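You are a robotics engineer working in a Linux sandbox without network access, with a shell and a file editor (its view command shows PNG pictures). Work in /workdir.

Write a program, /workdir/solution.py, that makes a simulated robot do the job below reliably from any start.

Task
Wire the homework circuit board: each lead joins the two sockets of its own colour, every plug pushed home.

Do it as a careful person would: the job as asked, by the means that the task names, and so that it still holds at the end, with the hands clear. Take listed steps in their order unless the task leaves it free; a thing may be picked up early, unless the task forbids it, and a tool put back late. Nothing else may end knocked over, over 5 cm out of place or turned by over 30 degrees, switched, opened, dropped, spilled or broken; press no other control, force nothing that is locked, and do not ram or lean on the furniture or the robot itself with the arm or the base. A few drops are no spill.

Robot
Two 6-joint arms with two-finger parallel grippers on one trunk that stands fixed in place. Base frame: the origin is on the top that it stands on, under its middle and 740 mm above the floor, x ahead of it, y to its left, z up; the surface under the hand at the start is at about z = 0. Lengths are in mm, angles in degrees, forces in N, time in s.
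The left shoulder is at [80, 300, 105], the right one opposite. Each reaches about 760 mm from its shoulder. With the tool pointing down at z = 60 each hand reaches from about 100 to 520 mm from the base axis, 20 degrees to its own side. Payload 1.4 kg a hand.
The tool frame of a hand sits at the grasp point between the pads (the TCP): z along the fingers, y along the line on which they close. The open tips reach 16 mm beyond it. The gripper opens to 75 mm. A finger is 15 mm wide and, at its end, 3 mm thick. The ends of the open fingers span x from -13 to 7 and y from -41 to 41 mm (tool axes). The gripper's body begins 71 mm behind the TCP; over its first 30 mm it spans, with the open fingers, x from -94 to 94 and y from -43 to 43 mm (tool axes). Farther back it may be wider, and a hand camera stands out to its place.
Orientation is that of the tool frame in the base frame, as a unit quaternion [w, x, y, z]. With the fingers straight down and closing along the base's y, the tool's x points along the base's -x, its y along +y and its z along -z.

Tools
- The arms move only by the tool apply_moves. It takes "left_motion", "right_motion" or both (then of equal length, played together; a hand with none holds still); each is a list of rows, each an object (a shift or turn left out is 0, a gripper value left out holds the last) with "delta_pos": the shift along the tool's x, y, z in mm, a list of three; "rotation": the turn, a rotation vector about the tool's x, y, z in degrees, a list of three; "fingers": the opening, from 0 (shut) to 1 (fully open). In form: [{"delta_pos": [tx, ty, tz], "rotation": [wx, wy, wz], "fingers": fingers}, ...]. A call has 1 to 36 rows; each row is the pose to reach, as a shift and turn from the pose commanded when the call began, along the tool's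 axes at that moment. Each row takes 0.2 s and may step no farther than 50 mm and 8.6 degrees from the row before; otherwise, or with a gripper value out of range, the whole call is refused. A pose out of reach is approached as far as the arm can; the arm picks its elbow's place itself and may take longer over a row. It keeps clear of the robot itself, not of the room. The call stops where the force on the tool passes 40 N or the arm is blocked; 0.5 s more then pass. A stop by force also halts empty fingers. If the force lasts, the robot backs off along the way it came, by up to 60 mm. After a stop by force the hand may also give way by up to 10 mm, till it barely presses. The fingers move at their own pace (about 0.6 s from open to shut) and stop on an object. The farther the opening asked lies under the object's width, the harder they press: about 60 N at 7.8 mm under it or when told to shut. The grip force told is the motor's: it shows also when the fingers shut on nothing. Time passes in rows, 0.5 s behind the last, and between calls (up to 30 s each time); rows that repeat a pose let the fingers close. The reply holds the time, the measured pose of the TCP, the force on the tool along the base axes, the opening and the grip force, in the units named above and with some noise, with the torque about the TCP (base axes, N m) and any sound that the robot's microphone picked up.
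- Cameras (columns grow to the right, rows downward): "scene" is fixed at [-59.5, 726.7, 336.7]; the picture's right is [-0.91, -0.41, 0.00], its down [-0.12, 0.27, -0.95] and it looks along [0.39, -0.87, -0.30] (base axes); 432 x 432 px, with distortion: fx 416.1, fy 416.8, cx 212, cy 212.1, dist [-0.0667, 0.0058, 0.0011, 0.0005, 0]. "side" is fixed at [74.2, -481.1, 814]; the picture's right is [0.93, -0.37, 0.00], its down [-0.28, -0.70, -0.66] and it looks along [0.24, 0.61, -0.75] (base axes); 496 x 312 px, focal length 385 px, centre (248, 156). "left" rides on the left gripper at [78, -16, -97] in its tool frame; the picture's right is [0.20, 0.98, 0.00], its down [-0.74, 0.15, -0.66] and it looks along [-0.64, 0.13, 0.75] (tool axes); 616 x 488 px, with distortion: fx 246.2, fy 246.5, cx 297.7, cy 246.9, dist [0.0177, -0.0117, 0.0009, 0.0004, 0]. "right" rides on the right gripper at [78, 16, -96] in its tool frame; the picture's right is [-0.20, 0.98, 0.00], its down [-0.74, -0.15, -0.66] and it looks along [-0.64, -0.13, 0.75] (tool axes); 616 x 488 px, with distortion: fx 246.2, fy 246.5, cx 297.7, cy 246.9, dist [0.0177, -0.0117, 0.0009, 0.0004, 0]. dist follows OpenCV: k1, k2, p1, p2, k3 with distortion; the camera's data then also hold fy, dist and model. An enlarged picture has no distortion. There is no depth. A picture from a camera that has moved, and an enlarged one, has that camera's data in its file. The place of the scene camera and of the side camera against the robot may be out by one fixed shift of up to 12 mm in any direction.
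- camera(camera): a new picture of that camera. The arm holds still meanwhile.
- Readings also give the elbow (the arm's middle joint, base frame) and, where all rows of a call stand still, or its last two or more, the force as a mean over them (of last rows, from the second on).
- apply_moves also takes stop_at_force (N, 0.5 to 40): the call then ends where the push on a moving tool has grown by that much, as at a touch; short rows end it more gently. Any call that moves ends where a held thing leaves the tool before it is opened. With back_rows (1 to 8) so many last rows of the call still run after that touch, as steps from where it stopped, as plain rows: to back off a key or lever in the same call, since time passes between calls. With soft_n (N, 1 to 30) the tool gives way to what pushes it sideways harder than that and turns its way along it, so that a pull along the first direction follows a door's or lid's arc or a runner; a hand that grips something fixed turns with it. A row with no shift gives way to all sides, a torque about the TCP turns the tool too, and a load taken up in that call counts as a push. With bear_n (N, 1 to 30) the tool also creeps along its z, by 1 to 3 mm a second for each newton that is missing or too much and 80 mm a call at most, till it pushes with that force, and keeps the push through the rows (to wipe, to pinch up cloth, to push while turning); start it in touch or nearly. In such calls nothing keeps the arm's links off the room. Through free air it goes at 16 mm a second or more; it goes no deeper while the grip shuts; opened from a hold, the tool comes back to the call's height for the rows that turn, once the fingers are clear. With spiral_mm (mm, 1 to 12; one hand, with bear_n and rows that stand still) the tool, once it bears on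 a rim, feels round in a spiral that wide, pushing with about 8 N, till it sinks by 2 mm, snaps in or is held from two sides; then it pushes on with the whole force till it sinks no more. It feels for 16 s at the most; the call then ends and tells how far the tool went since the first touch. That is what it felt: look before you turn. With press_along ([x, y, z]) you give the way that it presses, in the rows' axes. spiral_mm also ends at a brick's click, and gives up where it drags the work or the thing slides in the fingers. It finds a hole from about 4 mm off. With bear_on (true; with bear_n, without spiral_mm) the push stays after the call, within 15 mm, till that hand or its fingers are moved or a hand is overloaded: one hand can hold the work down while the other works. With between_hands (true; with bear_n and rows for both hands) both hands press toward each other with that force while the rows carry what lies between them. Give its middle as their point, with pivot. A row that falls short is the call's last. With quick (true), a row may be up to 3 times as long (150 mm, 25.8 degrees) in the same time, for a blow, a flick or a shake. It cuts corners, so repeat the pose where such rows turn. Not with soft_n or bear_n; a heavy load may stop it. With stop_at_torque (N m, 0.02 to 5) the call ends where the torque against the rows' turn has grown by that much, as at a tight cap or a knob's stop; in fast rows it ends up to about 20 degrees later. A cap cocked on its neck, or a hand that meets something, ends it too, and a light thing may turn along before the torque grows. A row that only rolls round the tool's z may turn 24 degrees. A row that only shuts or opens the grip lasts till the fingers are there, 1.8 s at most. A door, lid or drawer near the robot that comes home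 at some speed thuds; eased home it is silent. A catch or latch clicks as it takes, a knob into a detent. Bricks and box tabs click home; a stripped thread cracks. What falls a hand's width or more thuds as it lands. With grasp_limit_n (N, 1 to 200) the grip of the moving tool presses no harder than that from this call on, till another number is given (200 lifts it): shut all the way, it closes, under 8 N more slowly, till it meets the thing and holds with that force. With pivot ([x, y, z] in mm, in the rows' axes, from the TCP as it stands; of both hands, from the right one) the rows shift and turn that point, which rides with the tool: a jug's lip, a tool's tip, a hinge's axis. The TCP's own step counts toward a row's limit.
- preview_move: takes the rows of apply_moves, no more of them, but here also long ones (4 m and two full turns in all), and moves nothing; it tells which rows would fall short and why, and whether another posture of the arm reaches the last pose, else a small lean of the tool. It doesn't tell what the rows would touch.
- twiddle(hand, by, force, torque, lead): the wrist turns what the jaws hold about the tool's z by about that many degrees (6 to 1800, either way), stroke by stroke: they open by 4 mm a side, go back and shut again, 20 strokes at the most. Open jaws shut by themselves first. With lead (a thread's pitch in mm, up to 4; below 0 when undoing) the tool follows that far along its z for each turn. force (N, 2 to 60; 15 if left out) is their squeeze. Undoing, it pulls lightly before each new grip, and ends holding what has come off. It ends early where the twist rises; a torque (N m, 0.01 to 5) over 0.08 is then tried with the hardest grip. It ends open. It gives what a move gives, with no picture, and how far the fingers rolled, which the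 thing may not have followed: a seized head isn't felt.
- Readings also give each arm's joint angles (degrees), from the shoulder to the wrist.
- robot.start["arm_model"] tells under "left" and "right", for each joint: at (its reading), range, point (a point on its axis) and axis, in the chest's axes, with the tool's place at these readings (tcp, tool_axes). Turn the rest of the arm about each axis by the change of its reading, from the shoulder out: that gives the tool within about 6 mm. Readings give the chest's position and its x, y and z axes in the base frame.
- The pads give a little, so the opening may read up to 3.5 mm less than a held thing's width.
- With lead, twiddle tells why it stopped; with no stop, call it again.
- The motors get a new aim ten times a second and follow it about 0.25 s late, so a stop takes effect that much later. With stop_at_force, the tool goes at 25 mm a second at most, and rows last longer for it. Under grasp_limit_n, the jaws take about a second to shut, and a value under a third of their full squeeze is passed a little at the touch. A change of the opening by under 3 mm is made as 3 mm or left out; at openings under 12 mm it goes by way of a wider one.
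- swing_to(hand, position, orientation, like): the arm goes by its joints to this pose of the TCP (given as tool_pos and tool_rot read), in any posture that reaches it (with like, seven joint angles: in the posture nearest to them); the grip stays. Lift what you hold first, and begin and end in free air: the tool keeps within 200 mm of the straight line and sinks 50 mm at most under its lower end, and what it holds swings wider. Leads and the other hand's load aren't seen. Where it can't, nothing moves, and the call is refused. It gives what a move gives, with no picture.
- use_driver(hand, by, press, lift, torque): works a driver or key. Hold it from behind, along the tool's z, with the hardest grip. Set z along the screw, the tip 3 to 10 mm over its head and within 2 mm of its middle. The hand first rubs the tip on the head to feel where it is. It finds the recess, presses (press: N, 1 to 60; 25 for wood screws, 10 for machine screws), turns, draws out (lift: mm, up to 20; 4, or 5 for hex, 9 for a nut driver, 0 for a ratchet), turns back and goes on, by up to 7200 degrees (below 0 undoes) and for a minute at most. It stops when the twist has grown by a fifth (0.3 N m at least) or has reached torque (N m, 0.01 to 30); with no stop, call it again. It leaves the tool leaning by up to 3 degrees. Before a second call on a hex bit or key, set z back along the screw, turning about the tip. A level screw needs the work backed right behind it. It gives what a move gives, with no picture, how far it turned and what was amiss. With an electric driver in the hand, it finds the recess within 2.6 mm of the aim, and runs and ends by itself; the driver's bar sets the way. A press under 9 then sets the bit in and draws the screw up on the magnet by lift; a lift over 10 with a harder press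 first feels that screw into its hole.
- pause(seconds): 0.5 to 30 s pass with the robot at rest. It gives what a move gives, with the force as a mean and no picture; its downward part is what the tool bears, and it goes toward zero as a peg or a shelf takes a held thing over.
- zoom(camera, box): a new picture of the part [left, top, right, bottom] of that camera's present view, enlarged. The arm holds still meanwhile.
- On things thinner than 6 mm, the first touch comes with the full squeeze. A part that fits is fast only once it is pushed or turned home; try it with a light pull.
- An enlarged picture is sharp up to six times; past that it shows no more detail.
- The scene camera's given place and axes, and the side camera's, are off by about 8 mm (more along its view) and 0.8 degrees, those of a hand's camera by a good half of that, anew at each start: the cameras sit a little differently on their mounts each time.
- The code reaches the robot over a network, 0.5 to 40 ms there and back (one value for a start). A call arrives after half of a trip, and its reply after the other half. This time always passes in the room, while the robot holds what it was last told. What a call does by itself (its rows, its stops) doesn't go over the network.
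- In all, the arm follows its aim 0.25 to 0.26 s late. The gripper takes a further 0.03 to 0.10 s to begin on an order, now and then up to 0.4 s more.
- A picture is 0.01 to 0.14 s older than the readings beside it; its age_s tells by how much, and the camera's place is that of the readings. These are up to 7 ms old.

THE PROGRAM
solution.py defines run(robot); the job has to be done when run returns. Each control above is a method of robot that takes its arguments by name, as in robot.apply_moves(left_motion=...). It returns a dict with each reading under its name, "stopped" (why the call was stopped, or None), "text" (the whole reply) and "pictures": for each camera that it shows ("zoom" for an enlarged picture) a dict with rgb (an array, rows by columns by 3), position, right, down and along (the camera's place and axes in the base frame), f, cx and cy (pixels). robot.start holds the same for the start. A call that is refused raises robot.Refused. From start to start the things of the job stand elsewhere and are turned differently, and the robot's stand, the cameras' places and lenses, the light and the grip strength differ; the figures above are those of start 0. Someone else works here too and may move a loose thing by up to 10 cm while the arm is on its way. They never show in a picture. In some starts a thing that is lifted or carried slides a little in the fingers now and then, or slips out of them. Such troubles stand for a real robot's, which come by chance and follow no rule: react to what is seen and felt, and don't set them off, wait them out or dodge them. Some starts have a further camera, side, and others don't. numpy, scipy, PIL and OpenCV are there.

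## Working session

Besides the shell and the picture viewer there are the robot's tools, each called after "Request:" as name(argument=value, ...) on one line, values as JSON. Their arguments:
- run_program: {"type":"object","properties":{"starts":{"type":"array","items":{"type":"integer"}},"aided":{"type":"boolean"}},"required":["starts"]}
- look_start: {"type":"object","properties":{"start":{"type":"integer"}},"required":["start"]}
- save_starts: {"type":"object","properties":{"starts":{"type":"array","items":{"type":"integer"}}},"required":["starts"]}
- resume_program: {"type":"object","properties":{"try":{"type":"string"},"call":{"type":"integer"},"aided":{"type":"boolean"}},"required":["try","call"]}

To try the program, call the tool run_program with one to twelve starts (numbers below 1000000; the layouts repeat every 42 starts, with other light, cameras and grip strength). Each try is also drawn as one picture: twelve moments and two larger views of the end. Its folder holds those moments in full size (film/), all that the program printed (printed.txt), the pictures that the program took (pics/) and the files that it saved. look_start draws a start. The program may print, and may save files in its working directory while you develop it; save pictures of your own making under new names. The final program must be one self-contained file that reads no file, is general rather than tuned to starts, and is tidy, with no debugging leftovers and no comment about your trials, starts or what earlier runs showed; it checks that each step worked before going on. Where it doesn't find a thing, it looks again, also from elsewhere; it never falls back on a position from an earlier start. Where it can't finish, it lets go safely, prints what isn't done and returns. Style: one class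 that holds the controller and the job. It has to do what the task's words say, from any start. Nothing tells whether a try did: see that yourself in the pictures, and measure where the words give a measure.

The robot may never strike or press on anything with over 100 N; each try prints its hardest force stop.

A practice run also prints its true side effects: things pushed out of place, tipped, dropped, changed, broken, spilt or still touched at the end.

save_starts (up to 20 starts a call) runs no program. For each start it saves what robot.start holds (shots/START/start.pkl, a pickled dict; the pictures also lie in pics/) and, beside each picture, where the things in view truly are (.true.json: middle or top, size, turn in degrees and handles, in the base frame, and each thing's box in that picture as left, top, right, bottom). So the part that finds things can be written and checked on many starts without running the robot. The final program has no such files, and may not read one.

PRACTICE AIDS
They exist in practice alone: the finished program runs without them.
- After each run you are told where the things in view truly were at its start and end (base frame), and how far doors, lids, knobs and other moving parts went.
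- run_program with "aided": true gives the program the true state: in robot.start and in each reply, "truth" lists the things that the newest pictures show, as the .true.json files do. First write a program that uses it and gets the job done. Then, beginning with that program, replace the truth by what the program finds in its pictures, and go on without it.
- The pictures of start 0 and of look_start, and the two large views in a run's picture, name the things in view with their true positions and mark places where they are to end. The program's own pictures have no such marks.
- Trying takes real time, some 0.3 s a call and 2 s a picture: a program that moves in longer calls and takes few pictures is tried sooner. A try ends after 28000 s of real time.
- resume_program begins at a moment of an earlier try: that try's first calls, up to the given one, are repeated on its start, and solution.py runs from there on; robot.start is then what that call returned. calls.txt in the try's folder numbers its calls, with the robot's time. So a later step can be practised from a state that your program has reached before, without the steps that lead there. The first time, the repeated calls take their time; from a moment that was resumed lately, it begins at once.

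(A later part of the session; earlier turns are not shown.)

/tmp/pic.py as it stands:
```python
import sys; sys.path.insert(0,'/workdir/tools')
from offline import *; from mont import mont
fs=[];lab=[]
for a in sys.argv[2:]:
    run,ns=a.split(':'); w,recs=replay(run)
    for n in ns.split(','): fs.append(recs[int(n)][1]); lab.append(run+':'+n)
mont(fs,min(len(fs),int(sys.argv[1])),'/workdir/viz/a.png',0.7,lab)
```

```bash
cd /workdir && cat src/00_head.py; grep -n "TROUBLE" runs/02[78]_*/trace.txt | grep -v "no loose" | cut -c1-150
```

```text
"""Wires the homework circuit board: every banana plug goes into a socket of its own colour.

The program calibrates both arms against the printed panel, finds the plugs with the hand
cameras, lays awkward ones down afresh, and pushes each one home under visual guidance.

Frames: all planning is done in the true base frame (mm, degrees). The panel frame has its
origin in the middle of the socket row, x into the board, y to the left and z up. A plug is
described by the middle of its barrel and the unit vector toward its pin.
"""
from types import SimpleNamespace

import cv2
import numpy as np
from scipy.spatial.transform import Rotation


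class BoardWirer:
    """The controller of both arms and the wiring job."""

    HANDS = ("left", "right")
    JOINTS = [0, 1, 3, 4, 5, 6]          # the six real joints among the seven that are read
    UP = np.array([0.0, 0.0, 1.0])

    # The panel, from left to right.
    SOCKET_COLOURS = ("yellow", "blue", "red", "black", "red", "yellow", "blue", "black")
    PITCH, DISC_RADIUS, SOCKET_HEIGHT = 41.0, 12.1, 44.0
    FRAME_LINES = (32.2, -37.9)
    SOCKETS = np.outer(3.5 - np.arange(8), [0.0, PITCH, 0.0])
    PAINT = {"yellow": (190, 150, 25), "blue": (50, 90, 165), "red": (170, 35, 35),
             "black": (50, 48, 45), "panel": (175, 172, 160)}

    # The board and what stands on it as boxes in the panel frame, and bare places on its top.
    BODY = ((0, -170, -80), (100, 170, 37))
    FITTINGS = [((30, 101, 0), (74, 145, 47)), ((39, 110, 0), (65, 136, 81)), ((24, 13, 0), (80, 69, 70)),
                ((30, -57, 0), (74, -25, 55)), ((31, -144, 0), (73, -102, 55))]
    BARE_SPOTS = np.array([(x, y, 36.0) for x, y in ((20, 154), (32, 156), (16, 123), (20, 88), (34, 86), (20, -8),
                                                     (34, -7), (22, -79), (36, -79), (16, -123), (20, -154),
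                                                     (32, -156))])

    # A plug along its axis, from the middle of the barrel.
    RADIUS, FRONT, REAR, TIP = 6.0, 14.0, -14.0, 30.0
    CORD_LENGTH = 400.0
    CELL = 1.5                           # of the map of the table

    # The hand, in tool axes.
    FINGER_OUTLINE = np.array([(-29.2, 0, -14), (-6.5, 0, 16), (6, 0, 16),
                               (6, 2.3, 16), (6, 7.2, -10.5), (6, 11.9, -22)])
    FULL_OPENING = 75.0
    STIFFNESS = np.array([80.0, 80.0, 80.0, 10.0, 10.0, 10.0])     # of the joints, N m per radian

    # The job.
    FEEL_FORCE, HOLD_FORCE, PUSH_FORCES = 3.5, 32.0, (9.0, 13.0, 17.0, 21.0, 24.0, 27.0, 29.0)
    PUSH_TILT = 35.0                     # the fingers lean so far, to keep the hand off the board
    HOME_GAP = 1.5                       # a barrel that is seen no farther off the panel is home
    MOST_STEPS = 60

    # Layout of the calibration state: one block for each hand, then the panel's x, y, z, yaw.
    BLOCK = 18
    SPREAD = [2.5] * 6 + [4.0, 4.0, 8.0] + [0.5] * 3 + [0.5] * 3 + [3.5, 3.0, 2.0]
    MID_POSTURE = np.array([0.0, 10.0, 100.0, 55.0, 90.0, 0.0])

    class Trouble(Exception):
        """A step did not work out."""

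    def __init__(self, robot):
        self.robot = robot
        self.reading = robot.start
        self.chains = {hand: self.build_chain(hand) for hand in self.HANDS}
        self.mounts = {hand: self.read_mount(hand) for hand in self.HANDS}
        self.state = np.r_[np.zeros(2 * self.BLOCK + 2), self.SOCKET_HEIGHT, 0.0]
        self.cov = np.diag(np.r_[self.SPREAD, self.SPREAD, 200.0, 200.0, 1.0, 30.0] ** 2)
        self.outline = self.panel_outline()
        self.hull = self.hand_hull()
        self.table_grid = np.stack(np.meshgrid(np.arange(40, 600, self.CELL), np.arange(-345, 470, self.CELL), 0.0,
                                               indexing="ij"), -1)[:, :, 0]
        self.aims = {hand: self.joints(hand) for hand in self.HANDS}
        self.board_known = False
        self.panel_seen = False          # whether the latest look for the panel showed it
        self.seated = set()
        self.hints = []                  # where loose plugs were last seen
        self.mess = np.zeros(self.table_grid.shape[:2], np.float32)
        self.held = None                 # the plug in a hand, in that hand's tool frame
        self.holder = None               # the hand that presses on the board
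        self.snapped = False             # whether a plug was heard to go home
        self.gaps = {}                   # how far the plugs in the sockets were seen to stand off
        self.calibrated = set()
        self.failed_holds = {hand: np.zeros(len(self.BARE_SPOTS)) for hand in self.HANDS}
        self.repeats = [0] * len(self.SOCKETS)
        self.setbacks = dict.fromkeys(self.SOCKET_COLOURS, 0)
        self.dice = np.random.default_rng(0)

runs/027_start1/trace.txt:45:[112 163s] TROUBLE the fingers did not close on the black plug alone
runs/027_start22/trace.txt:135:[266 415s] TROUBLE the red plug cannot be pushed in as it is held
runs/027_start23/trace.txt:103:[211 356s] TROUBLE the red plug cannot be pushed in as it is held
runs/027_start23/trace.txt:150:[300 498s] TROUBLE the red plug cannot be pushed in as it is held
runs/027_start24/trace.txt:83:[160 236s] TROUBLE the black plug is not where it was seen
runs/027_start24/trace.txt:125:[241 414s] TROUBLE the red plug cannot be pushed in as it is held
runs/027_start24/trace.txt:169:[322 551s] TROUBLE the red plug cannot be pushed in as it is held
runs/027_start24/trace.txt:240:[451 756s] TROUBLE the fingers did not close on the blue plug alone
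runs/027_start24/trace.txt:383:[691 1141s] TROUBLE the black plug did not go into its socket
runs/027_start25/trace.txt:122:[238 379s] TROUBLE the red plug cannot be pushed in as it is held
runs/027_start25/trace.txt:322:[583 976s] TROUBLE the yellow plug did not go into its socket
runs/027_start26/trace.txt:125:[245 399s] TROUBLE the red plug cannot be pushed in as it is held
runs/027_start26/trace.txt:278:[521 871s] TROUBLE the yellow plug cannot be pushed in as it is held
runs/027_start28/trace.txt:164:[313 506s] TROUBLE the right hand was stopped in row 11 (right hand): the force on the tool passed its limit at 40 N (t
runs/027_start29/trace.txt:14:[52 90s] TROUBLE the left hand was stopped in row 4 (left hand): the force on the tool passed its limit at 50 N (the rea
runs/027_start29/trace.txt:145:[270 464s] TROUBLE the red plug cannot be pushed in as it is held
runs/027_start29/trace.txt:157:[293 506s] TROUBLE the red plug cannot be pushed in as it is held
runs/027_start29/trace.txt:170:[317 547s] TROUBLE the red plug cannot be pushed in as it is held
runs/027_start3/trace.txt:120:[242 383s] TROUBLE the red plug cannot be pushed in as it is held
runs/027_start3/trace.txt:252:[467 752s] TROUBLE the right hand was stopped in row 6 (right hand): the held thing left the tool; the commanded pose is
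runs/027_start5/trace.txt:132:[252 408s] TROUBLE the red plug cannot be pushed in as it is held
runs/028_start44/trace.txt:259:[485 750s] TROUBLE the fingers did not close on the yellow plug alone
runs/028_start46/trace.txt:43:[105 165s] TROUBLE the right hand was stopped in row 4 (right hand): the held thing left the tool; the commanded pose is
runs/028_start46/trace.txt:223:[419 682s] TROUBLE no free way for the right hand to [205. 275.  61.]
runs/028_start46/trace.txt:230:[427 692s] TROUBLE no free way for the right hand to [205. 274.  61.]
runs/028_start46/trace.txt:292:[537 844s] TROUBLE the yellow plug cannot be pushed in as it is held
runs/028_start48/trace.txt:138:[275 433s] TROUBLE the red plug is not where it was seen
runs/028_start48/trace.txt:145:[284 451s] TROUBLE the red plug is not where it was seen
runs/028_start48/trace.txt:152:[291 466s] TROUBLE the red plug is not where it was seen
runs/028_start48/trace.txt:324:[581 954s] TROUBLE the red plug did not go into its socket
runs/028_start48/trace.txt:340:[618 1009s] TROUBLE the red plug cannot be pushed in as it is held
runs/028_start48/trace.txt:356:[652 1065s] TROUBLE the red plug cannot be pushed in as it is held
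runs/028_start50/trace.txt:14:[55 82s] TROUBLE the fingers did not close on the black plug alone
runs/028_start66/trace.txt:87:[182 282s] TROUBLE the red plug cannot be pushed in as it is held
runs/028_start67/trace.txt:187:[352 575s] TROUBLE the blue plug cannot be pushed in as it is held
runs/028_start69/trace.txt:56:[134 200s] TROUBLE the fingers did not close on the black plug alone
runs/028_start69/trace.txt:67:[160 237s] TROUBLE the fingers did not close on the black plug alone
```

```bash
cd /workdir && sed -n 1,30p runs/028_start50/trace.txt | cut -c1-210; echo; sed -n 3,16p runs/027_start29/trace.txt | cut -c1-210; echo; sed -n 155,166p runs/027_start28/trace.txt | cut -c1-210
```

```text
[0 0s] STEP seated []
[36 55s] survey left [361.  33. 150.] black(302,175,89|1.18) black(339,155,-102|0.74)
[38 58s] survey left [345. 153. 148.] blue(291,290,101|0.96) blue(251,282,103|1.10) black(341,174,90|0.96) black(302,175,88|1.16)
[40 60s] survey left [329. 273. 150.] blue(252,281,102|1.16) blue(292,289,102|0.99) black(342,174,89|0.98) black(303,174,89|1.19)
[42 63s] survey left [340. 174. 151.] blue(291,290,100|0.95) blue(251,282,102|1.11) black(341,173,89|0.98) black(301,175,88|1.16)
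[43 63s]   inspect black [301. 175.] -> [301.5 176.    5.9] 89 score 1.25 sup 1.00 true [301.9 177.    6. ] 88 tilt 90
[44 63s]   inspect black [341. 173.] -> [341.6 174.9   5.9] 89 score 1.19 sup 0.94 true [342.9 175.    6. ] 89 tilt 90
[44 63s] PLAN black [342. 175.] left flip 180.0 skew -40.0 roll 0.0 tilt -25.0 ahead -1.2 open 35.0 cost 4.1 land (array([220., 184.,  17.]), 78)
[47 75s]   inspect black [342. 175.] -> [342.  176.2   5.6] 90 score 1.18 sup 1.00 true [342.9 175.    6. ] 89 tilt 90
[49 76s]   low look [342.  176.1   4.2] 89 edge 0.56
[52 79s]   touch left off [1.2 1.7 6.9] F [1.0, -1.4, -0.8]
[53 80s]     reply stopped in row 1 (left hand): the force on the tool passed its limit at 40 N (the readings are from after the stop); the commanded pose is now the measured one {}
[53 80s]   shut 0.0
[55 82s] TROUBLE the fingers did not close on the black plug alone
[55 82s] STEP seated []
[57 87s] survey left [339. 178. 149.] blue(293,287,102|1.02) black(349,174,66|1.04) black(301,175,89|1.20)
[58 87s]   inspect black [301. 175.] -> [301.1 175.9   5.9] 89 score 1.25 sup 1.00 true [300.9 177.    6. ] 88 tilt 90
[59 87s]   inspect black [349. 174.] -> [349.8 175.1   5.8] 67 score 1.27 sup 0.97 true [350.3 175.4   6. ] 65 tilt 90
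[59 87s] PLAN black [350. 175.] left flip 180.0 skew 0.0 roll 0.0 tilt 2.0 ahead 0.0 open 25.0 cost 4.5 land (array([220., 150.,  16.]), 83)
[61 96s]   inspect black [350. 175.] -> [348.7 173.8   5.7] 66 score 1.12 sup 1.00 true [350.3 175.4   6. ] 65 tilt 90
[63 97s]   low look [348.9 174.    3.2] 66 edge 0.58
[66 100s]   touch left off [-0.4 -0.4  4.3] F [-0.7, 0.0, 0.9]
[67 101s]   shut 11.2
[68 102s]   picked w 11.2 53.0 held [ 2.7 -0.  11.4]
[72 108s]   touch left off [-0.4  0.1  4.4] F [-0.3, 0.2, 0.5]
[74 111s] STEP seated []
[76 115s] survey left [218. 152. 152.] yellow(149,225,88|1.26) yellow(189,223,87|1.19) red(211,-147,173|0.80) blue(292,288,97|0.72) blue(251,283,99|0.83) black(298,174,91|0.75) black(221,155,118|0.77)
[77 115s]   inspect black [221. 155.] -> [221.4 155.4   5.6] 122 score 1.22 sup 1.00 true [221.1 156.6   6. ] 121 tilt 89
[78 115s]   inspect black [298. 174.] -> [299.3 175.3   5.8] 85 score 1.17 sup 0.94 true [300.6 175.    6. ] 84 tilt 90
[78 115s] PLAN black [221. 155.] right flip 0.0 skew 0.0 roll 0.0 tilt 35.0 ahead 11.2 open 19.0 cost 0.3 land None

[40 70s] survey left [325.  89. 153.] blue(241,294,70|1.10) blue(280,278,70|0.99) black(289,209,90|1.20) black(330,208,86|0.94)
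[42 73s] survey left [315. 209. 152.] blue(279,278,69|0.96) blue(240,293,69|1.08) black(288,208,90|1.19) black(330,208,89|0.99)
[44 76s] survey left [326. 210. 150.] blue(279,278,69|1.03) blue(240,294,69|1.11) black(288,209,90|1.21) black(330,209,91|1.07)
[45 76s]   inspect black [288. 209.] -> [288.3 209.8   5.9] 90 score 1.24 lead 0.90 sup 1.00 true [289. 208.   6.] 90 tilt 90
[46 76s]   inspect black [330. 209.] -> [330.  209.8   5.8] 90 score 1.25 lead 0.97 sup 1.00 true [330. 208.   6.] 90 tilt 90
[47 76s]   preview left [182. 181.  17.] 56 True
[48 76s]   preview left [184. 118.  16.] 55 True
[49 76s]   preview right [187. 142.  17.] 61 True
[49 76s] PLAN black [330. 210.] left flip 180.0 skew 0.0 roll 20.0 tilt 2.0 ahead 3.0 open 19.0 cost 3.7 land (array([184., 118.,  16.]), 102)
[51 88s]   inspect black [330. 210.] -> [332.3 207.7   5.6] 90 score 1.18 lead 0.87 sup 1.00 true [330. 208.   6.] 90 tilt 90
[52 90s]     reply stopped in row 4 (left hand): the force on the tool passed its limit at 50 N (the readings are from after the stop); the commanded pose is now the measured one {}
[52 90s] TROUBLE the left hand was stopped in row 4 (left hand): the force on the tool passed its limit at 50 N (the readings are from after the stop); the commanded pose is now the measured one
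[53 90s] STEP seated []
[55 94s] survey left [328. 210. 147.] blue(279,278,69|1.01) blue(240,294,69|1.14) black(288,209,89|1.22) black(330,209,91|1.10)

[296 473s]     tip push_ [13.5 -0.9 -0.1] axis [-0.3 -1.3] F [-0. -0. -1.] lag 4
[296 473s]    pushed True snap True at 13 N
[306 489s] CHECK 4 gap 1.0 fit 131 rim 18 true gap 2.0 board [417.1 119.6] -3.0
[306 489s] STEP seated [2, 3, 4, 7]
[308 492s] survey left [255. 288. 147.] yellow(193,209,90|1.29) blue(257,289,97|0.84) blue(357,321,94|0.60)
[309 492s]   inspect blue [257. 289.] -> [257.5 290.5   5.7] 94 score 1.22 lead 1.00 sup 1.00 true [257.3 288.    6. ] 95 tilt 90
[310 492s]   inspect blue [357. 321.] -> [357.6 323.2   5.6] 91 score 1.20 lead 1.00 sup 1.00 true [358. 329.   6.] -90 tilt 90
[310 492s] PLAN blue [258. 291.] right flip 0.0 skew 0.0 roll 0.0 tilt 40.0 ahead 11.2 open 25.0 cost 0.7 land None
[313 506s]     reply stopped in row 11 (right hand): the force on the tool passed its limit at 40 N (the readings are from after the stop); the commanded pose is now the measured one {}
[313 506s] TROUBLE the right hand was stopped in row 11 (right hand): the force on the tool passed its limit at 40 N (the readings are from after the stop); the commanded pose is now the measured one
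[313 506s] STEP seated [2, 3, 4, 7]
[316 513s] survey left [257. 291. 150.] yellow(193,209,90|1.22) blue(357,321,95|0.61) blue(257,289,94|0.87)
```

```bash
cd /workdir && for a in 028_start66:87 028_start67:187 028_start48:340 028_start48:356 028_start46:292 027_start5:132 027_start3:120; do r=${a%:*}; n=${a#*:}; echo == $a; sed -n "$((n-10)),$((n))p" runs/$r/trace.txt | cut -c1-170 | grep -v "touch\|survey"; done
```

```text
== 028_start66:87
[169 261s]   inspect red [ 238. -119.] -> [ 237.9 -118.6    5.8] -168 score 1.23 sup 0.94 true [ 235.9 -119.2    6. ] -168 tilt 90
[170 261s]   inspect red [230. -80.] -> [229.5 -79.5   5.8] -168 score 1.20 sup 0.90 true [227.9 -79.2   6. ] -168 tilt 90
[170 261s] PLAN red [229. -80.] left flip 0.0 skew 0.0 roll 0.0 tilt 30.0 ahead 7.0 open 25.0 cost 3.3 land None
[174 275s]   inspect red [229. -80.] -> [224.5 -81.7   6.3] -168 score 1.20 sup 1.00 true [227.9 -79.2   6. ] -168 tilt 90
[176 277s]   low look [227.2 -80.9  10.2] -167 edge 0.66
[180 281s]   shut 10.8
[181 282s]   picked w 10.8 57.3 held [ 0.4  0.  12.2]
[182 282s]   held change along -0.2 up -0.4 side 0.0 pitch -0.0 tip 0.4 looks 1
[182 282s] TROUBLE the red plug cannot be pushed in as it is held
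== 028_start67:187
[331 549s]   inspect blue [265. 156.] -> [265.  156.2   5.8] 84 score 1.21 sup 0.90 true [262.7 157.    6. ] 85 tilt 90
[331 549s] PLAN blue [265. 156.] right flip 0.0 skew 0.0 roll 0.0 tilt 35.0 ahead 8.2 open 25.0 cost 1.3 land None
[335 561s]   inspect blue [265. 156.] -> [264.1 162.3   6.2] 85 score 1.02 sup 0.81 true [262.7 157.    6. ] 85 tilt 90
[337 562s]   low look [261.3 157.9   9.5] 84 edge 0.59
[350 573s]   shut 10.5
[351 575s]   picked w 10.9 59.2 held [-0.3 -0.  13.1]
[352 575s]   held change along -5.6 up -0.7 side 0.1 pitch -0.2 tip 5.6 looks 1
[352 575s] TROUBLE the blue plug cannot be pushed in as it is held
== 028_start48:340
[596 980s]   preview right [231. 229.  16.] 66 True
[596 980s] PLAN red [227. 239.] right flip 0.0 skew 0.0 roll 0.0 tilt 40.0 ahead 11.2 open 19.0 cost 0.8 land None
[600 993s]   inspect red [227. 239.] -> [222.6 249.3   6. ] 106 score 0.79 sup 0.81 true [223.1 247.9   9. ] -77 tilt 73
[602 995s]   low look [216.4 263.5   3.5] 104 edge 0.50
[616 1008s]   shut 11.3
[617 1009s]   picked w 11.3 57.4 held [-2.1  0.  17.5]
[618 1009s]   held change along -3.5 up 11.0 side 0.1 pitch 13.9 tip 18.8 looks 1
[618 1009s] TROUBLE the red plug cannot be pushed in as it is held
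== 028_start48:356
[631 1031s] PLAN red [146. 123.] right flip 0.0 skew 0.0 roll 0.0 tilt 30.0 ahead 7.0 open 19.0 cost 2.3 land None
[635 1044s]   inspect red [146. 123.] -> [130.1 124.    5.6] 172 score 1.18 sup 1.00 true [135.  123.6   9. ] -8 tilt 73
[637 1046s]   low look [123.3 125.7   3.5] 171 edge 0.46
[646 1054s]   shut 11.3
[647 1056s]   picked w 11.3 58.0 held [-0.4  0.  15.3]
[648 1056s]   held change along -2.8 up 3.0 side -1.0 pitch -14.0 tip 5.9 looks 1
[651 1065s]   held change along -0.4 up 3.3 side 0.0 pitch 13.7 tip 10.6 looks 2
[652 1065s]   socket moved [ 1.9 -1.4  0.4] vs filtered [ 0.1 -0.1  0.4] lean [-0. -0.]
[652 1065s] TROUBLE the red plug cannot be pushed in as it is held
== 028_start46:292
[520 828s]   inspect yellow [290. 190.] -> [290.1 191.2   6.3] -10 score 1.25 sup 0.94 true [295.1 185.4  17. ] 140 tilt 107
[521 828s]   preview left [280. 193.  17.] 44 True
[521 828s] PLAN yellow [290. 191.] left flip 0.0 skew 0.0 roll 0.0 tilt 30.0 ahead 10.0 open 25.0 cost 0.8 land None
[523 833s]   inspect yellow [290. 191.] -> [297.4 188.9   6.3] -9 score 0.85 sup 0.68 true [295.1 185.4  17. ] 140 tilt 107
[525 834s]   low look [279.8 190.3  17. ] -11 edge 0.51
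[535 843s]   shut 11.2
[536 844s]   picked w 11.2 58.5 held [-3.9  0.  11.8]
[537 844s]   held change along -1.6 up 4.5 side 0.5 pitch 17.2 tip 13.8 looks 1
[537 844s] TROUBLE the yellow plug cannot be pushed in as it is held
== 027_start5:132
[239 390s]   inspect red [ 155. -186.] -> None true [218.5 -89.    6. ] 83 tilt 90
[240 390s]   inspect red [221. -83.] -> [221.9 -83.1   5.8] -97 score 1.19 lead 1.00 sup 0.90 true [218.5 -89.    6. ] 83 tilt 90
[240 390s] PLAN red [222. -83.] left flip 0.0 skew 0.0 roll 0.0 tilt 35.0 ahead 11.2 open 25.0 cost 0.0 land None
[244 402s]   inspect red [222. -83.] -> [220.  -86.7   6.2] -97 score 1.20 lead 0.67 sup 1.00 true [218.5 -89.    6. ] 83 tilt 90
[246 403s]   low look [219.6 -81.6   8.8] -97 edge 0.70
[250 407s]   shut 10.4
[251 408s]   picked w 10.4 59.4 held [-2.9  0.  14.9]
[252 408s]   held change along -0.6 up 4.1 side -0.2 pitch 16.5 tip 12.9 looks 1
[252 408s] TROUBLE the red plug cannot be pushed in as it is held
== 027_start3:120
[225 360s]   inspect red [ 272. -267.] -> None true [ 284.6 -137.3    8. ] -114 tilt 80
[226 360s]   inspect red [ 286. -136.] -> [ 286.3 -135.1    6.1] -108 score 1.28 lead 1.00 sup 0.94 true [ 284.6 -137.3    8. ] -114 tilt 80
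[226 360s] PLAN red [ 286. -135.] left flip 0.0 skew 0.0 roll 0.0 tilt 35.0 ahead 11.2 open 25.0 cost 0.0 land None
[230 373s]   inspect red [ 286. -135.] -> [ 281.8 -151.2    5.6] -105 score 1.04 lead 0.74 sup 1.00 true [ 284.6 -137.3    8. ] -114 tilt 80
[232 374s]   low look [ 282.9 -144.3    8.2] -109 edge 0.48
[240 381s]   shut 11.0
[241 383s]   picked w 11.0 53.8 held [-2.3  0.  15.6]
[242 383s]   held change along -4.0 up 6.9 side -0.4 pitch 11.3 tip 13.6 looks 1
[242 383s] TROUBLE the red plug cannot be pushed in as it is held
```

```bash
cd /workdir && sed -n 128,166p runs/028_start48/trace.txt | cut -c1-200; echo; sed -n 215,240p runs/028_start46/trace.txt | cut -c1-200
```

```text
[258 404s]   touch right off [ 0.4  1.  -0. ] F [2.0, 0.8, -0.4]
[259 405s]   shut 11.3
[260 407s]   picked w 11.3 58.2 held [-2.7 -0.   8.8]
[264 412s]   touch right off [ 1.3 -0.4  4.1] F [0.1, -0.2, 1.9]
[266 415s] STEP seated [2, 3, 7]
[268 418s] survey right [215. -26. 152.] yellow(190,188,93|1.13) red(225,-46,-139|1.27) blue(260,158,87|0.71) blue(225,163,77|0.89)
[269 418s]   inspect red [225. -46.] -> [224.7 -45.5   6.3] -138 score 1.30 sup 0.94 true [211.9 -47.6  14. ] 40 tilt 59
[269 418s] PLAN red [225. -46.] left flip 0.0 skew 0.0 roll 0.0 tilt 35.0 ahead 11.2 open 25.0 cost 0.5 land None
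[273 431s]   inspect red [225. -46.] -> None true [211.9 -47.6  14. ] 40 tilt 59
[273 431s]   HOVER retrace [210.9 -54.4   6.5] -140 edge 0.45
[275 433s] TROUBLE the red plug is not where it was seen
[275 433s] STEP seated [2, 3, 7]
[278 440s] survey left [236. -46. 149.] yellow(189,188,92|0.91) red(224,-45,-134|1.24) blue(224,163,77|0.80) blue(259,155,-92|0.64)
[279 440s]   inspect red [224. -45.] -> [223.5 -44.9   6.2] -133 score 1.27 sup 0.81 true [211.9 -47.6  14. ] 40 tilt 59
[279 440s] PLAN red [223. -45.] left flip 0.0 skew 0.0 roll 0.0 tilt 35.0 ahead 13.2 open 25.0 cost 1.7 land None
[282 449s]   inspect red [223. -45.] -> None true [211.9 -47.6  14. ] 40 tilt 59
[282 449s]   HOVER retrace [209.6 -54.9   6. ] -125 edge 0.43
[284 451s] TROUBLE the red plug is not where it was seen
[284 451s] STEP seated [2, 3, 7]
[286 456s] survey left [220. -44. 125.] yellow(188,188,92|0.69) red(223,-46,-137|1.24) blue(223,163,77|0.81) blue(258,158,-97|0.64)
[287 456s]   inspect red [223. -46.] -> [223.3 -46.    6.2] -137 score 1.25 sup 0.81 true [211.9 -47.6  14. ] 40 tilt 59
[287 456s] PLAN red [223. -46.] left flip 0.0 skew 0.0 roll 0.0 tilt 35.0 ahead 13.2 open 25.0 cost 1.6 land None
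[289 464s]   inspect red [223. -46.] -> None true [211.9 -47.6  14. ] 40 tilt 59
[289 464s]   HOVER retrace [215.  -51.8   8.8] -138 edge 0.45
[291 466s] TROUBLE the red plug is not where it was seen
[291 466s] STEP seated [2, 3, 7]
[293 472s] survey left [222. 163. 148.] yellow(146,185,94|1.07) yellow(188,188,92|0.94) red(223,-54,-163|1.09) blue(223,161,76|0.89) blue(259,157,87|0.61)
[294 472s]   inspect blue [223. 161.] -> [223.1 161.8   5.9] 75 score 1.19 sup 1.00 true [222.4 163.    8. ] 82 tilt 96
[295 472s]   inspect blue [259. 157.] -> [259.  157.8   5.8] 89 score 1.14 sup 1.00 true [257.9 159.    6. ] 88 tilt 90
[295 472s] PLAN blue [223. 162.] right flip 0.0 skew 0.0 roll 0.0 tilt 35.0 ahead 11.2 open 25.0 cost 0.0 land None
[299 486s]   inspect blue [223. 162.] -> [224.4 170.6   6.7] 77 score 1.03 sup 1.00 true [222.4 163.    8. ] 82 tilt 96
[301 488s]   low look [220.4 160.5   9.5] 76 edge 0.57
[304 490s]   touch right off [1.6 2.1 0.3] F [0.8, 0.6, 1.8]
[308 493s]   touch right off [-0.5 -2.4  0.3] F [1.3, 0.6, 0.1]
[309 494s]   shut 11.2
[310 496s]   picked w 11.2 57.7 held [-4.9  0.  16.5]
[311 496s]   held change along 3.1 up 1.6 side -0.1 pitch 6.3 tip 5.7 looks 1
[313 502s]   held change along -0.0 up 0.1 side -0.0 pitch 0.2 tip 0.2 looks 2
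[314 502s]   socket moved [ 0.9 -0.  -0.9] vs filtered [ 0.3  0.  -0.9] lean [ 0.  -0.3]

[401 652s]    pushed True snap True at 13 N
[413 674s] CHECK 1 gap -0.5 fit 150 rim 19 true gap -0.4 board [396.9 160.5] 11.0
[413 674s] STEP seated [1, 2, 3, 4, 6, 7]
[415 676s] survey left [197. 285. 152.] yellow(157,287,129|1.21) yellow(200,284,113|1.14)
[416 676s]   inspect yellow [157. 287.] -> [156.9 288.1   6.3] 129 score 1.24 sup 0.97 true [153.5 293.2   6. ] -52 tilt 90
[417 676s]   inspect yellow [200. 284.] -> [200.3 284.9   6.3] 113 score 1.21 sup 0.97 true [201.6 283.3   6. ] 114 tilt 90
[418 676s]   preview right [205. 275.  16.] 38 True
[418 676s] PLAN yellow [200. 285.] right flip 0.0 skew 0.0 roll 0.0 tilt 40.0 ahead 11.2 open 25.0 cost 1.8 land None
[419 682s] TROUBLE no free way for the right hand to [205. 275.  61.]
[421 684s] STEP seated [1, 2, 3, 4, 6, 7]
[423 686s] survey left [171. 292. 154.] yellow(158,287,128|1.24) yellow(201,284,112|1.15) blue(253,100,-177|0.61) black(226,118,-82|0.67)
[424 686s]   inspect yellow [158. 287.] -> [157.7 287.8   6.3] 129 score 1.28 sup 1.00 true [153.5 293.2   6. ] -52 tilt 90
[425 686s]   inspect yellow [201. 284.] -> [200.9 284.6   6.3] 113 score 1.23 sup 1.00 true [201.6 283.3   6. ] 114 tilt 90
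[426 686s]   preview right [205. 274.  16.] 38 True
[426 686s] PLAN yellow [201. 285.] right flip 0.0 skew 0.0 roll 0.0 tilt 40.0 ahead 11.2 open 25.0 cost 2.2 land None
[427 692s] TROUBLE no free way for the right hand to [205. 274.  61.]
[431 695s] STEP seated [1, 2, 3, 4, 6, 7]
[434 699s] survey left [169. 295. 147.] yellow(157,288,128|1.23) yellow(200,284,112|1.12) black(68,460,80|0.52)
[435 699s]   inspect yellow [157. 288.] -> [157.3 288.4   6.3] 128 score 1.28 sup 1.00 true [153.5 293.2   6. ] -52 tilt 90
[436 699s]   inspect yellow [200. 284.] -> [200.7 285.    6.3] 112 score 1.18 sup 0.97 true [201.6 283.3   6. ] 114 tilt 90
[437 699s]   preview right [205. 275.  16.] 38 True
[437 699s] PLAN yellow [201. 285.] right flip 0.0 skew 0.0 roll 0.0 tilt 40.0 ahead 11.2 open 25.0 cost 2.4 land None
[441 714s]   inspect yellow [201. 285.] -> [193.8 290.7   6.8] 114 score 1.07 sup 1.00 true [201.6 283.3   6. ] 114 tilt 90
[443 715s]   low look [197.4 284.4   8.5] 113 edge 0.70
[446 719s]   touch right off [2.7 0.3 0.5] F [-2.2, -4.7, 0.1]
[447 720s]   shut 10.9
```

```bash
cd /workdir && cat src/55_close.py src/60_find.py
```

```text
    # ------------------------------------------------------------------ close looks

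    def contrast(self, view, cores, outward, blur=0.35):
        """How sharply the picture changes across a barrel's skin, outward from these points on its axis."""
        inner, outer = (self.sample(view.smooth, self.project(view, cores + (self.RADIUS - 0.1 + shift) * outward))
                        for shift in (-blur, blur))
        step = np.linalg.norm(inner - outer, axis=-1)
        return (step / (step + 0.25)).mean(-1)

    def rim(self, view, centres, axes, angles):
        """The middles of barrel ends and the directions to their rims, at angles from the side toward the camera."""
        side = self.unit(np.cross(axes, view.origin - centres))[..., None, :]
        angles = np.radians(angles)[:, None]
        return centres[..., None, :], np.cos(angles) * np.cross(side, axes[..., None, :]) + np.sin(angles) * side

    def edge_score(self, view, centres, axes, blur):
        """How sharply the picture changes across the sides and the end rims of barrels at these poses."""
        side = self.unit(np.cross(axes, view.origin - centres))[..., None, :]
        axes, centres = axes[..., None, :], centres[..., None, :]
        along = np.linspace(-12, 12, 13)[:, None]
        cores, outward = [centres + along * axes] * 2, [side + 0 * along, -side + 0 * along]
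        for end in (self.FRONT, self.REAR):
            facing = end * ((view.origin - centres - end * axes) * axes).sum(-1, keepdims=True) > 0
            angles = np.radians(np.linspace(-1, 1, 13))[:, None] * np.where(facing, 130, 70)
            cores.append(centres + end * axes + 0 * angles)
            outward.append(np.cos(angles) * np.cross(side, axes) + np.sin(angles) * side)
        return self.contrast(view, np.concatenate(cores, -2), np.concatenate(outward, -2), blur)

    def retrace(self, view, plug, reach):
        """Finds a lying plug again near where it was seen, by its edges, which show in the hand's shadow too."""
        centre, heading = np.r_[plug.centre[:2], self.RADIUS], self.bearing(plug.axis)
        sight = (centre - view.origin) / (centre - view.origin)[2]
        for span, rises, swing, blur in ((np.arange(-reach, reach + 1), 0, 5, 0.8),
                                         (np.linspace(-1, 1, 9), np.arange(-4, 11), 2, 0.4),
                                         (np.linspace(-0.3, 0.3, 7), np.linspace(-1, 1, 9), 1, 0.25)):
            x, y, rise, yaw = self.combinations(span, span, rises, (-swing, 0, swing))
            centres, axes = centre + np.stack([x, y, 0 * x], -1) + np.outer(rise, sight), self.towards(heading + yaw)
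            scores = self.edge_score(view, centres, axes, blur)
            if blur > 0.5:
                scores += 0.5 * self.outline_score(view, plug.colour, centres, axes)
            centre, heading = centres[scores.argmax()], heading + yaw[scores.argmax()]
        if scores.max() < 0.4:
            raise self.Trouble(f"the {plug.colour} plug is not where it was seen")
        return SimpleNamespace(colour=plug.colour, centre=centre, axis=self.towards(heading))

    def see_held(self, grip):
        """Measures how the plug lies between the fingers. Gives how far its pin was off the expected place."""
        pos, rot = self.pose(grip.hand)
        view = self.close_look(grip.hand, pos + rot @ grip.centre, 26.0, board=False)
        pos, rot = view.tool
        axis, side, tip = rot @ grip.axis, rot[:, 1], self.tip(grip)
        rear = expected = pos + rot @ grip.centre + self.REAR * axis
        sight = self.unit(rear - view.origin)
        ways = np.array([self.unit(np.cross(sight, side)), side, sight])
        for steps in ((np.arange(-9, 9, 0.3), np.arange(-1.8, 1.9, 0.3), (-3, 0, 3)),
                      (np.arange(-0.4, 0.41, 0.1), np.arange(-0.4, 0.41, 0.1), range(-2, 3))):
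            trials = rear + np.stack(self.combinations(*steps), -1) @ ways
            doubt = 0.012 * np.linalg.norm((trials - expected) @ ways.T / (2.5, 1, 2.5), axis=1)
            contrast = self.contrast(view, *self.rim(view, trials, axis, np.arange(-150, 151, 10)))
            rear = trials[(contrast - doubt).argmax()]
        if grip.edges and abs((rear - expected) @ ways[0]) < 0.6:
            rear = expected
        else:
            grip.edges = []
        # The front end is the first sharp edge along the barrel's back that stays put from look to look.
        axes = self.turn(np.outer(np.arange(-7, -48, -0.25), side)) @ self.unit(sight - side * (sight @ side))
        cores, outward = self.rim(view, rear + (self.FRONT - self.REAR) * axes, axes, np.arange(-45, 46, 5))
        contrast = self.contrast(view, cores, outward)
        colour = self.level(view, grip.colour, cores + (self.RADIUS - 0.8) * outward)[0].max(-1)
        grip.edges.append([contrast - np.r_[contrast[:8], contrast[:-8]], np.minimum(colour, 0.1)])
        sharpness, colour = (np.mean(grip.edges, axis=0) + np.median(grip.edges, axis=0)) / 2
        passed = np.r_[np.zeros(10), np.maximum.accumulate(sharpness)[:-10]]
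        doubt = np.minimum(1.5 * np.linalg.norm(axes - rot @ grip.taken_axis, axis=1), 0.3)
        axis = axes[(sharpness + 1.5 * colour - 0.7 * np.maximum(passed, 0.12) - doubt).argmax()]
        grip.centre, grip.axis = (rear - self.REAR * axis - pos) @ rot, axis @ rot
        return np.linalg.norm(self.tip(grip) - tip)

    def standoff(self, view, panel_fit, index):
        """How far the plug in a socket stands off the panel, by a close look; None if no plug is seen."""
        socket, axes = self.seen_socket(view, panel_fit, index), view.axes @ panel_fit.axes
        view = self.close_look(view.hand, socket - 20 * axes[:, 0], 40.0, board=False)
        gap, across, yaw = self.combinations(np.arange(-1.5, 15, 0.25), np.arange(-1, 1.1, 0.5), range(-4, 5, 2))
        axis = self.unit(axes[:, 0] + np.outer(np.radians(yaw), axes[:, 1]))
        centre = socket - (gap + self.FRONT)[:, None] * axis + np.outer(across, axes[:, 1])
        outline = self.outline_score(view, self.SOCKET_COLOURS[index], centre, axis)
        front, rear = (self.contrast(view, *self.rim(view, centre + end * axis, axis, np.arange(-arc, arc + 1, 10)))
                       for end, arc in ((self.FRONT, 60), (self.REAR, 130)))
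        best = (outline + front + 2 * rear).argmax()
        return gap[best] if outline[best] > 0.3 else None

    def seen_socket(self, view, panel_fit, index):
        """The place of a socket as a view shows it, which is truer near the hand than the calibration is."""
        if panel_fit is None:
            return self.socket(index)
        return view.origin + view.axes @ (panel_fit.origin + panel_fit.axes @ self.SOCKETS[index])

    # ------------------------------------------------------------------ finding plugs

    def overlook(self, point, height=150.0, whim=0.0):
        """Takes a camera to where it looks steeply down on a point, and gives its view. Whim varies the stand."""
        heading, tilt, lower, ahead = self.combinations(range(-150, 151, 15), (3, 12), (0, 25, 50), (55, 85, 120))
        rot = self.attitude(heading, tilt)
        pos = point * (1, 1, 0) - ahead[:, None] * self.towards(heading) - rot @ (78, 0, -97) * (1, 1, 0)
        pos[:, 2] = height - lower
        costs = (np.abs(heading - self.state[-1]) / 60 + tilt / 15 + lower / 40 + np.abs(ahead - 85) / 60
                 + whim * self.dice.random(len(tilt)))
        costs = np.where(self.clearance(pos, rot, self.FULL_OPENING) > 18, costs, np.inf)
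        costs = [np.where(self.solve(hand, pos, rot)[1] > 4, costs + 0.8 * self.parked(hand), np.inf)
                 for hand in self.HANDS]
        side, best = np.unravel_index(np.argmin(costs), np.shape(costs))
        if not np.isfinite(costs[side][best]):
            return None
        hand = self.HANDS[side]
        self.park(self.other(hand))
        route = self.route_to(hand, self.solve(hand, pos[best], rot[best])[0], 100.0, self.FULL_OPENING)
        if route is None:
            return None
        self.follow(hand, route, opening=self.FULL_OPENING)
        view = self.snap(hand)
        self.loosen_panel(2.0, 0.7)
        self.see_panel(view)
        return view

    def note_table(self, view):
        """Renews the map of the table and the hints at plugs wherever a view shows the table well."""
        self.paint(view, view.origin[2])

        def shown(points):
            return self.level(view, "black", points)[1] & (self.unit(view.origin - points)[..., 2] > 0.55)

        levels = [self.level(view, colour, self.table_grid + 2 * self.UP)[0] for colour in view.maps]
        self.mess = np.where(shown(self.table_grid), np.max(levels, axis=0), self.mess)
        found = self.spot_plugs(view)
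        self.hints = found + [hint for hint in self.hints if not shown(hint.centre[None])[0] and not any(
            plug.colour == hint.colour and np.linalg.norm(plug.centre - hint.centre) < 20 for plug in found)]
        return found

    def inspect(self, view, hint):
        """The plug that a close look shows near a hint, or None."""
        plugs = [plug for plug in self.spot_plugs(view, [hint.colour])
                 if plug.score > 0.65 and np.linalg.norm(plug.centre - hint.centre) < 28]
        return min(plugs, key=lambda plug: np.linalg.norm(plug.centre - hint.centre), default=None)

    def urgent(self, plug):
        """Whether a loose plug should go first, as it lies where one in a socket could come to hang over it."""
        origin, axes = self.panel()
        return self.setbacks[plug.colour] < 2 and bool((np.abs((plug.centre - origin) @ axes)[:2] < (70, 190)).all())

    def survey_foot(self):
        """Looks for plugs all along the foot of the panel."""
        for along in (-120, 0, 120):
            origin, axes = self.panel()
            view = self.overlook(origin + axes @ (-45, along, 0))
            if view:
                self.note_table(view)

    def search_points(self):
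        """Places to look down on, one after another, so that the whole table is seen."""
        origin, axes = self.panel()
        before = [origin + axes @ (-120, along, 0) for along in (90, -110)]
        beside = [origin + axes @ (30, along, 0) for along in (260, -260)]
        spread = [(200, 180, 0), (230, -90, 0), (300, 350, 0), (330, -240, 0), (110, 110, 0), (110, -110, 0)]
        return before + [np.array(point, float) for point in spread] + beside

    def find_plugs(self, colour):
        """Looks round till it has seen loose plugs of a colour from close by."""
        points, visited = self.search_points(), []
        while True:
            hinted = [hint for hint in self.hints if hint.colour == colour
                      and sum(np.linalg.norm(hint.centre - seen) < 45 for seen in visited) < 2]
            hint = max(hinted, key=lambda hint: hint.score + 3 * self.urgent(hint), default=None)
            if not (hint or points):
                raise self.Trouble(f"no loose {colour} plug is to be seen")
            visited.append(hint.centre if hint else points.pop(0) * (1, 1, 0))
            view = self.overlook(visited[-1], whim=min(len(visited) - 1 + self.setbacks[colour], 3) / 2)
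            if view is None:
                continue
            near = [seen for seen in self.note_table(view)
                    if seen.colour == colour and self.unit(view.origin - seen.centre)[2] > 0.7]
            if hint and all(np.linalg.norm(seen.centre - hint.centre) > 28 for seen in near):
                near.append(hint)
            plugs = [self.inspect(self.close_look(view.hand, seen.centre, 55.0), seen)
                     for seen in sorted(near, key=lambda seen: -seen.score)[:4]]
            self.hints = [old for old in self.hints if not any(old is seen for seen in near)]
            plugs = sorted(filter(None, plugs), key=lambda plug: -plug.score)[:len(self.free_sockets(colour))]
            self.hints += plugs
            if plugs:
                return plugs
```

```bash
cd /workdir && cat tools/dev.py | head -50; python3 /tmp/pic.py 3 028_start48:269,273,275 027_start3:226,230,232 028_start46:520,523,525
```

```text
"""dev helpers (not part of the final program)"""
import sys, time, pickle, traceback
import numpy as np
sys.path.insert(0,'/workdir'); sys.path.insert(0,'/workdir/tools')
np.set_printoptions(precision=1,suppress=True,linewidth=170)
from job import BoardWirer
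class Dev(BoardWirer):
    def __init__(s,robot):
        s.truth={}; s.views=[]; s.ncall=0
        outer=s
        class Wrap:
            start=robot.start; Refused=robot.Refused
            def __getattr__(w,name):
                f=getattr(robot,name)
                def g(**k):
                    outer.ncall+=1
                    r=f(**k); outer.note(r); return r
                return g
        s.note(robot.start)
        super().__init__(Wrap())
    def note(s,r):
        if 'truth' in r and r['truth']:
            t=r['truth']; t=t['things'] if isinstance(t,dict) else t
            s.last_truth=t
            for th in t:
                if 'circuit board' in th['name']: s.truth['board']=th
    def true_panel(s):
        b=s.truth.get('board')
        if b is None: return None
        yaw=b['yaw']+90; return np.r_[b['centre'][:2],44.]+s.turn([0,0,yaw])@[-50,0,0],yaw
    def true_plugs(s):
        out=[]
        for th in getattr(s,'last_truth',[]):
            if 'banana' in th['name']:
                d=s.towards(np.array(th['yaw']+90.)); out.append((th['name'].split()[0],np.array(th['centre'])-4*d,d,th['tilt']))
        return out
    def report(s,tag=''):
        tp=s.true_panel(); sd=np.sqrt(np.diag(s.cov))
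        print(f'[{s.ncall}] {tag} panel',s.state[-4:],'sd',sd[-4:],'true',tp)
        for i,h in enumerate(s.HANDS):
            b=s.state[i*18:i*18+18]; print('   ',h,'off',b[:6],'cam',b[6:9],b[9:12],'sag',b[12:15],'base',b[15:18],'| sd',sd[i*18:i*18+12])
```

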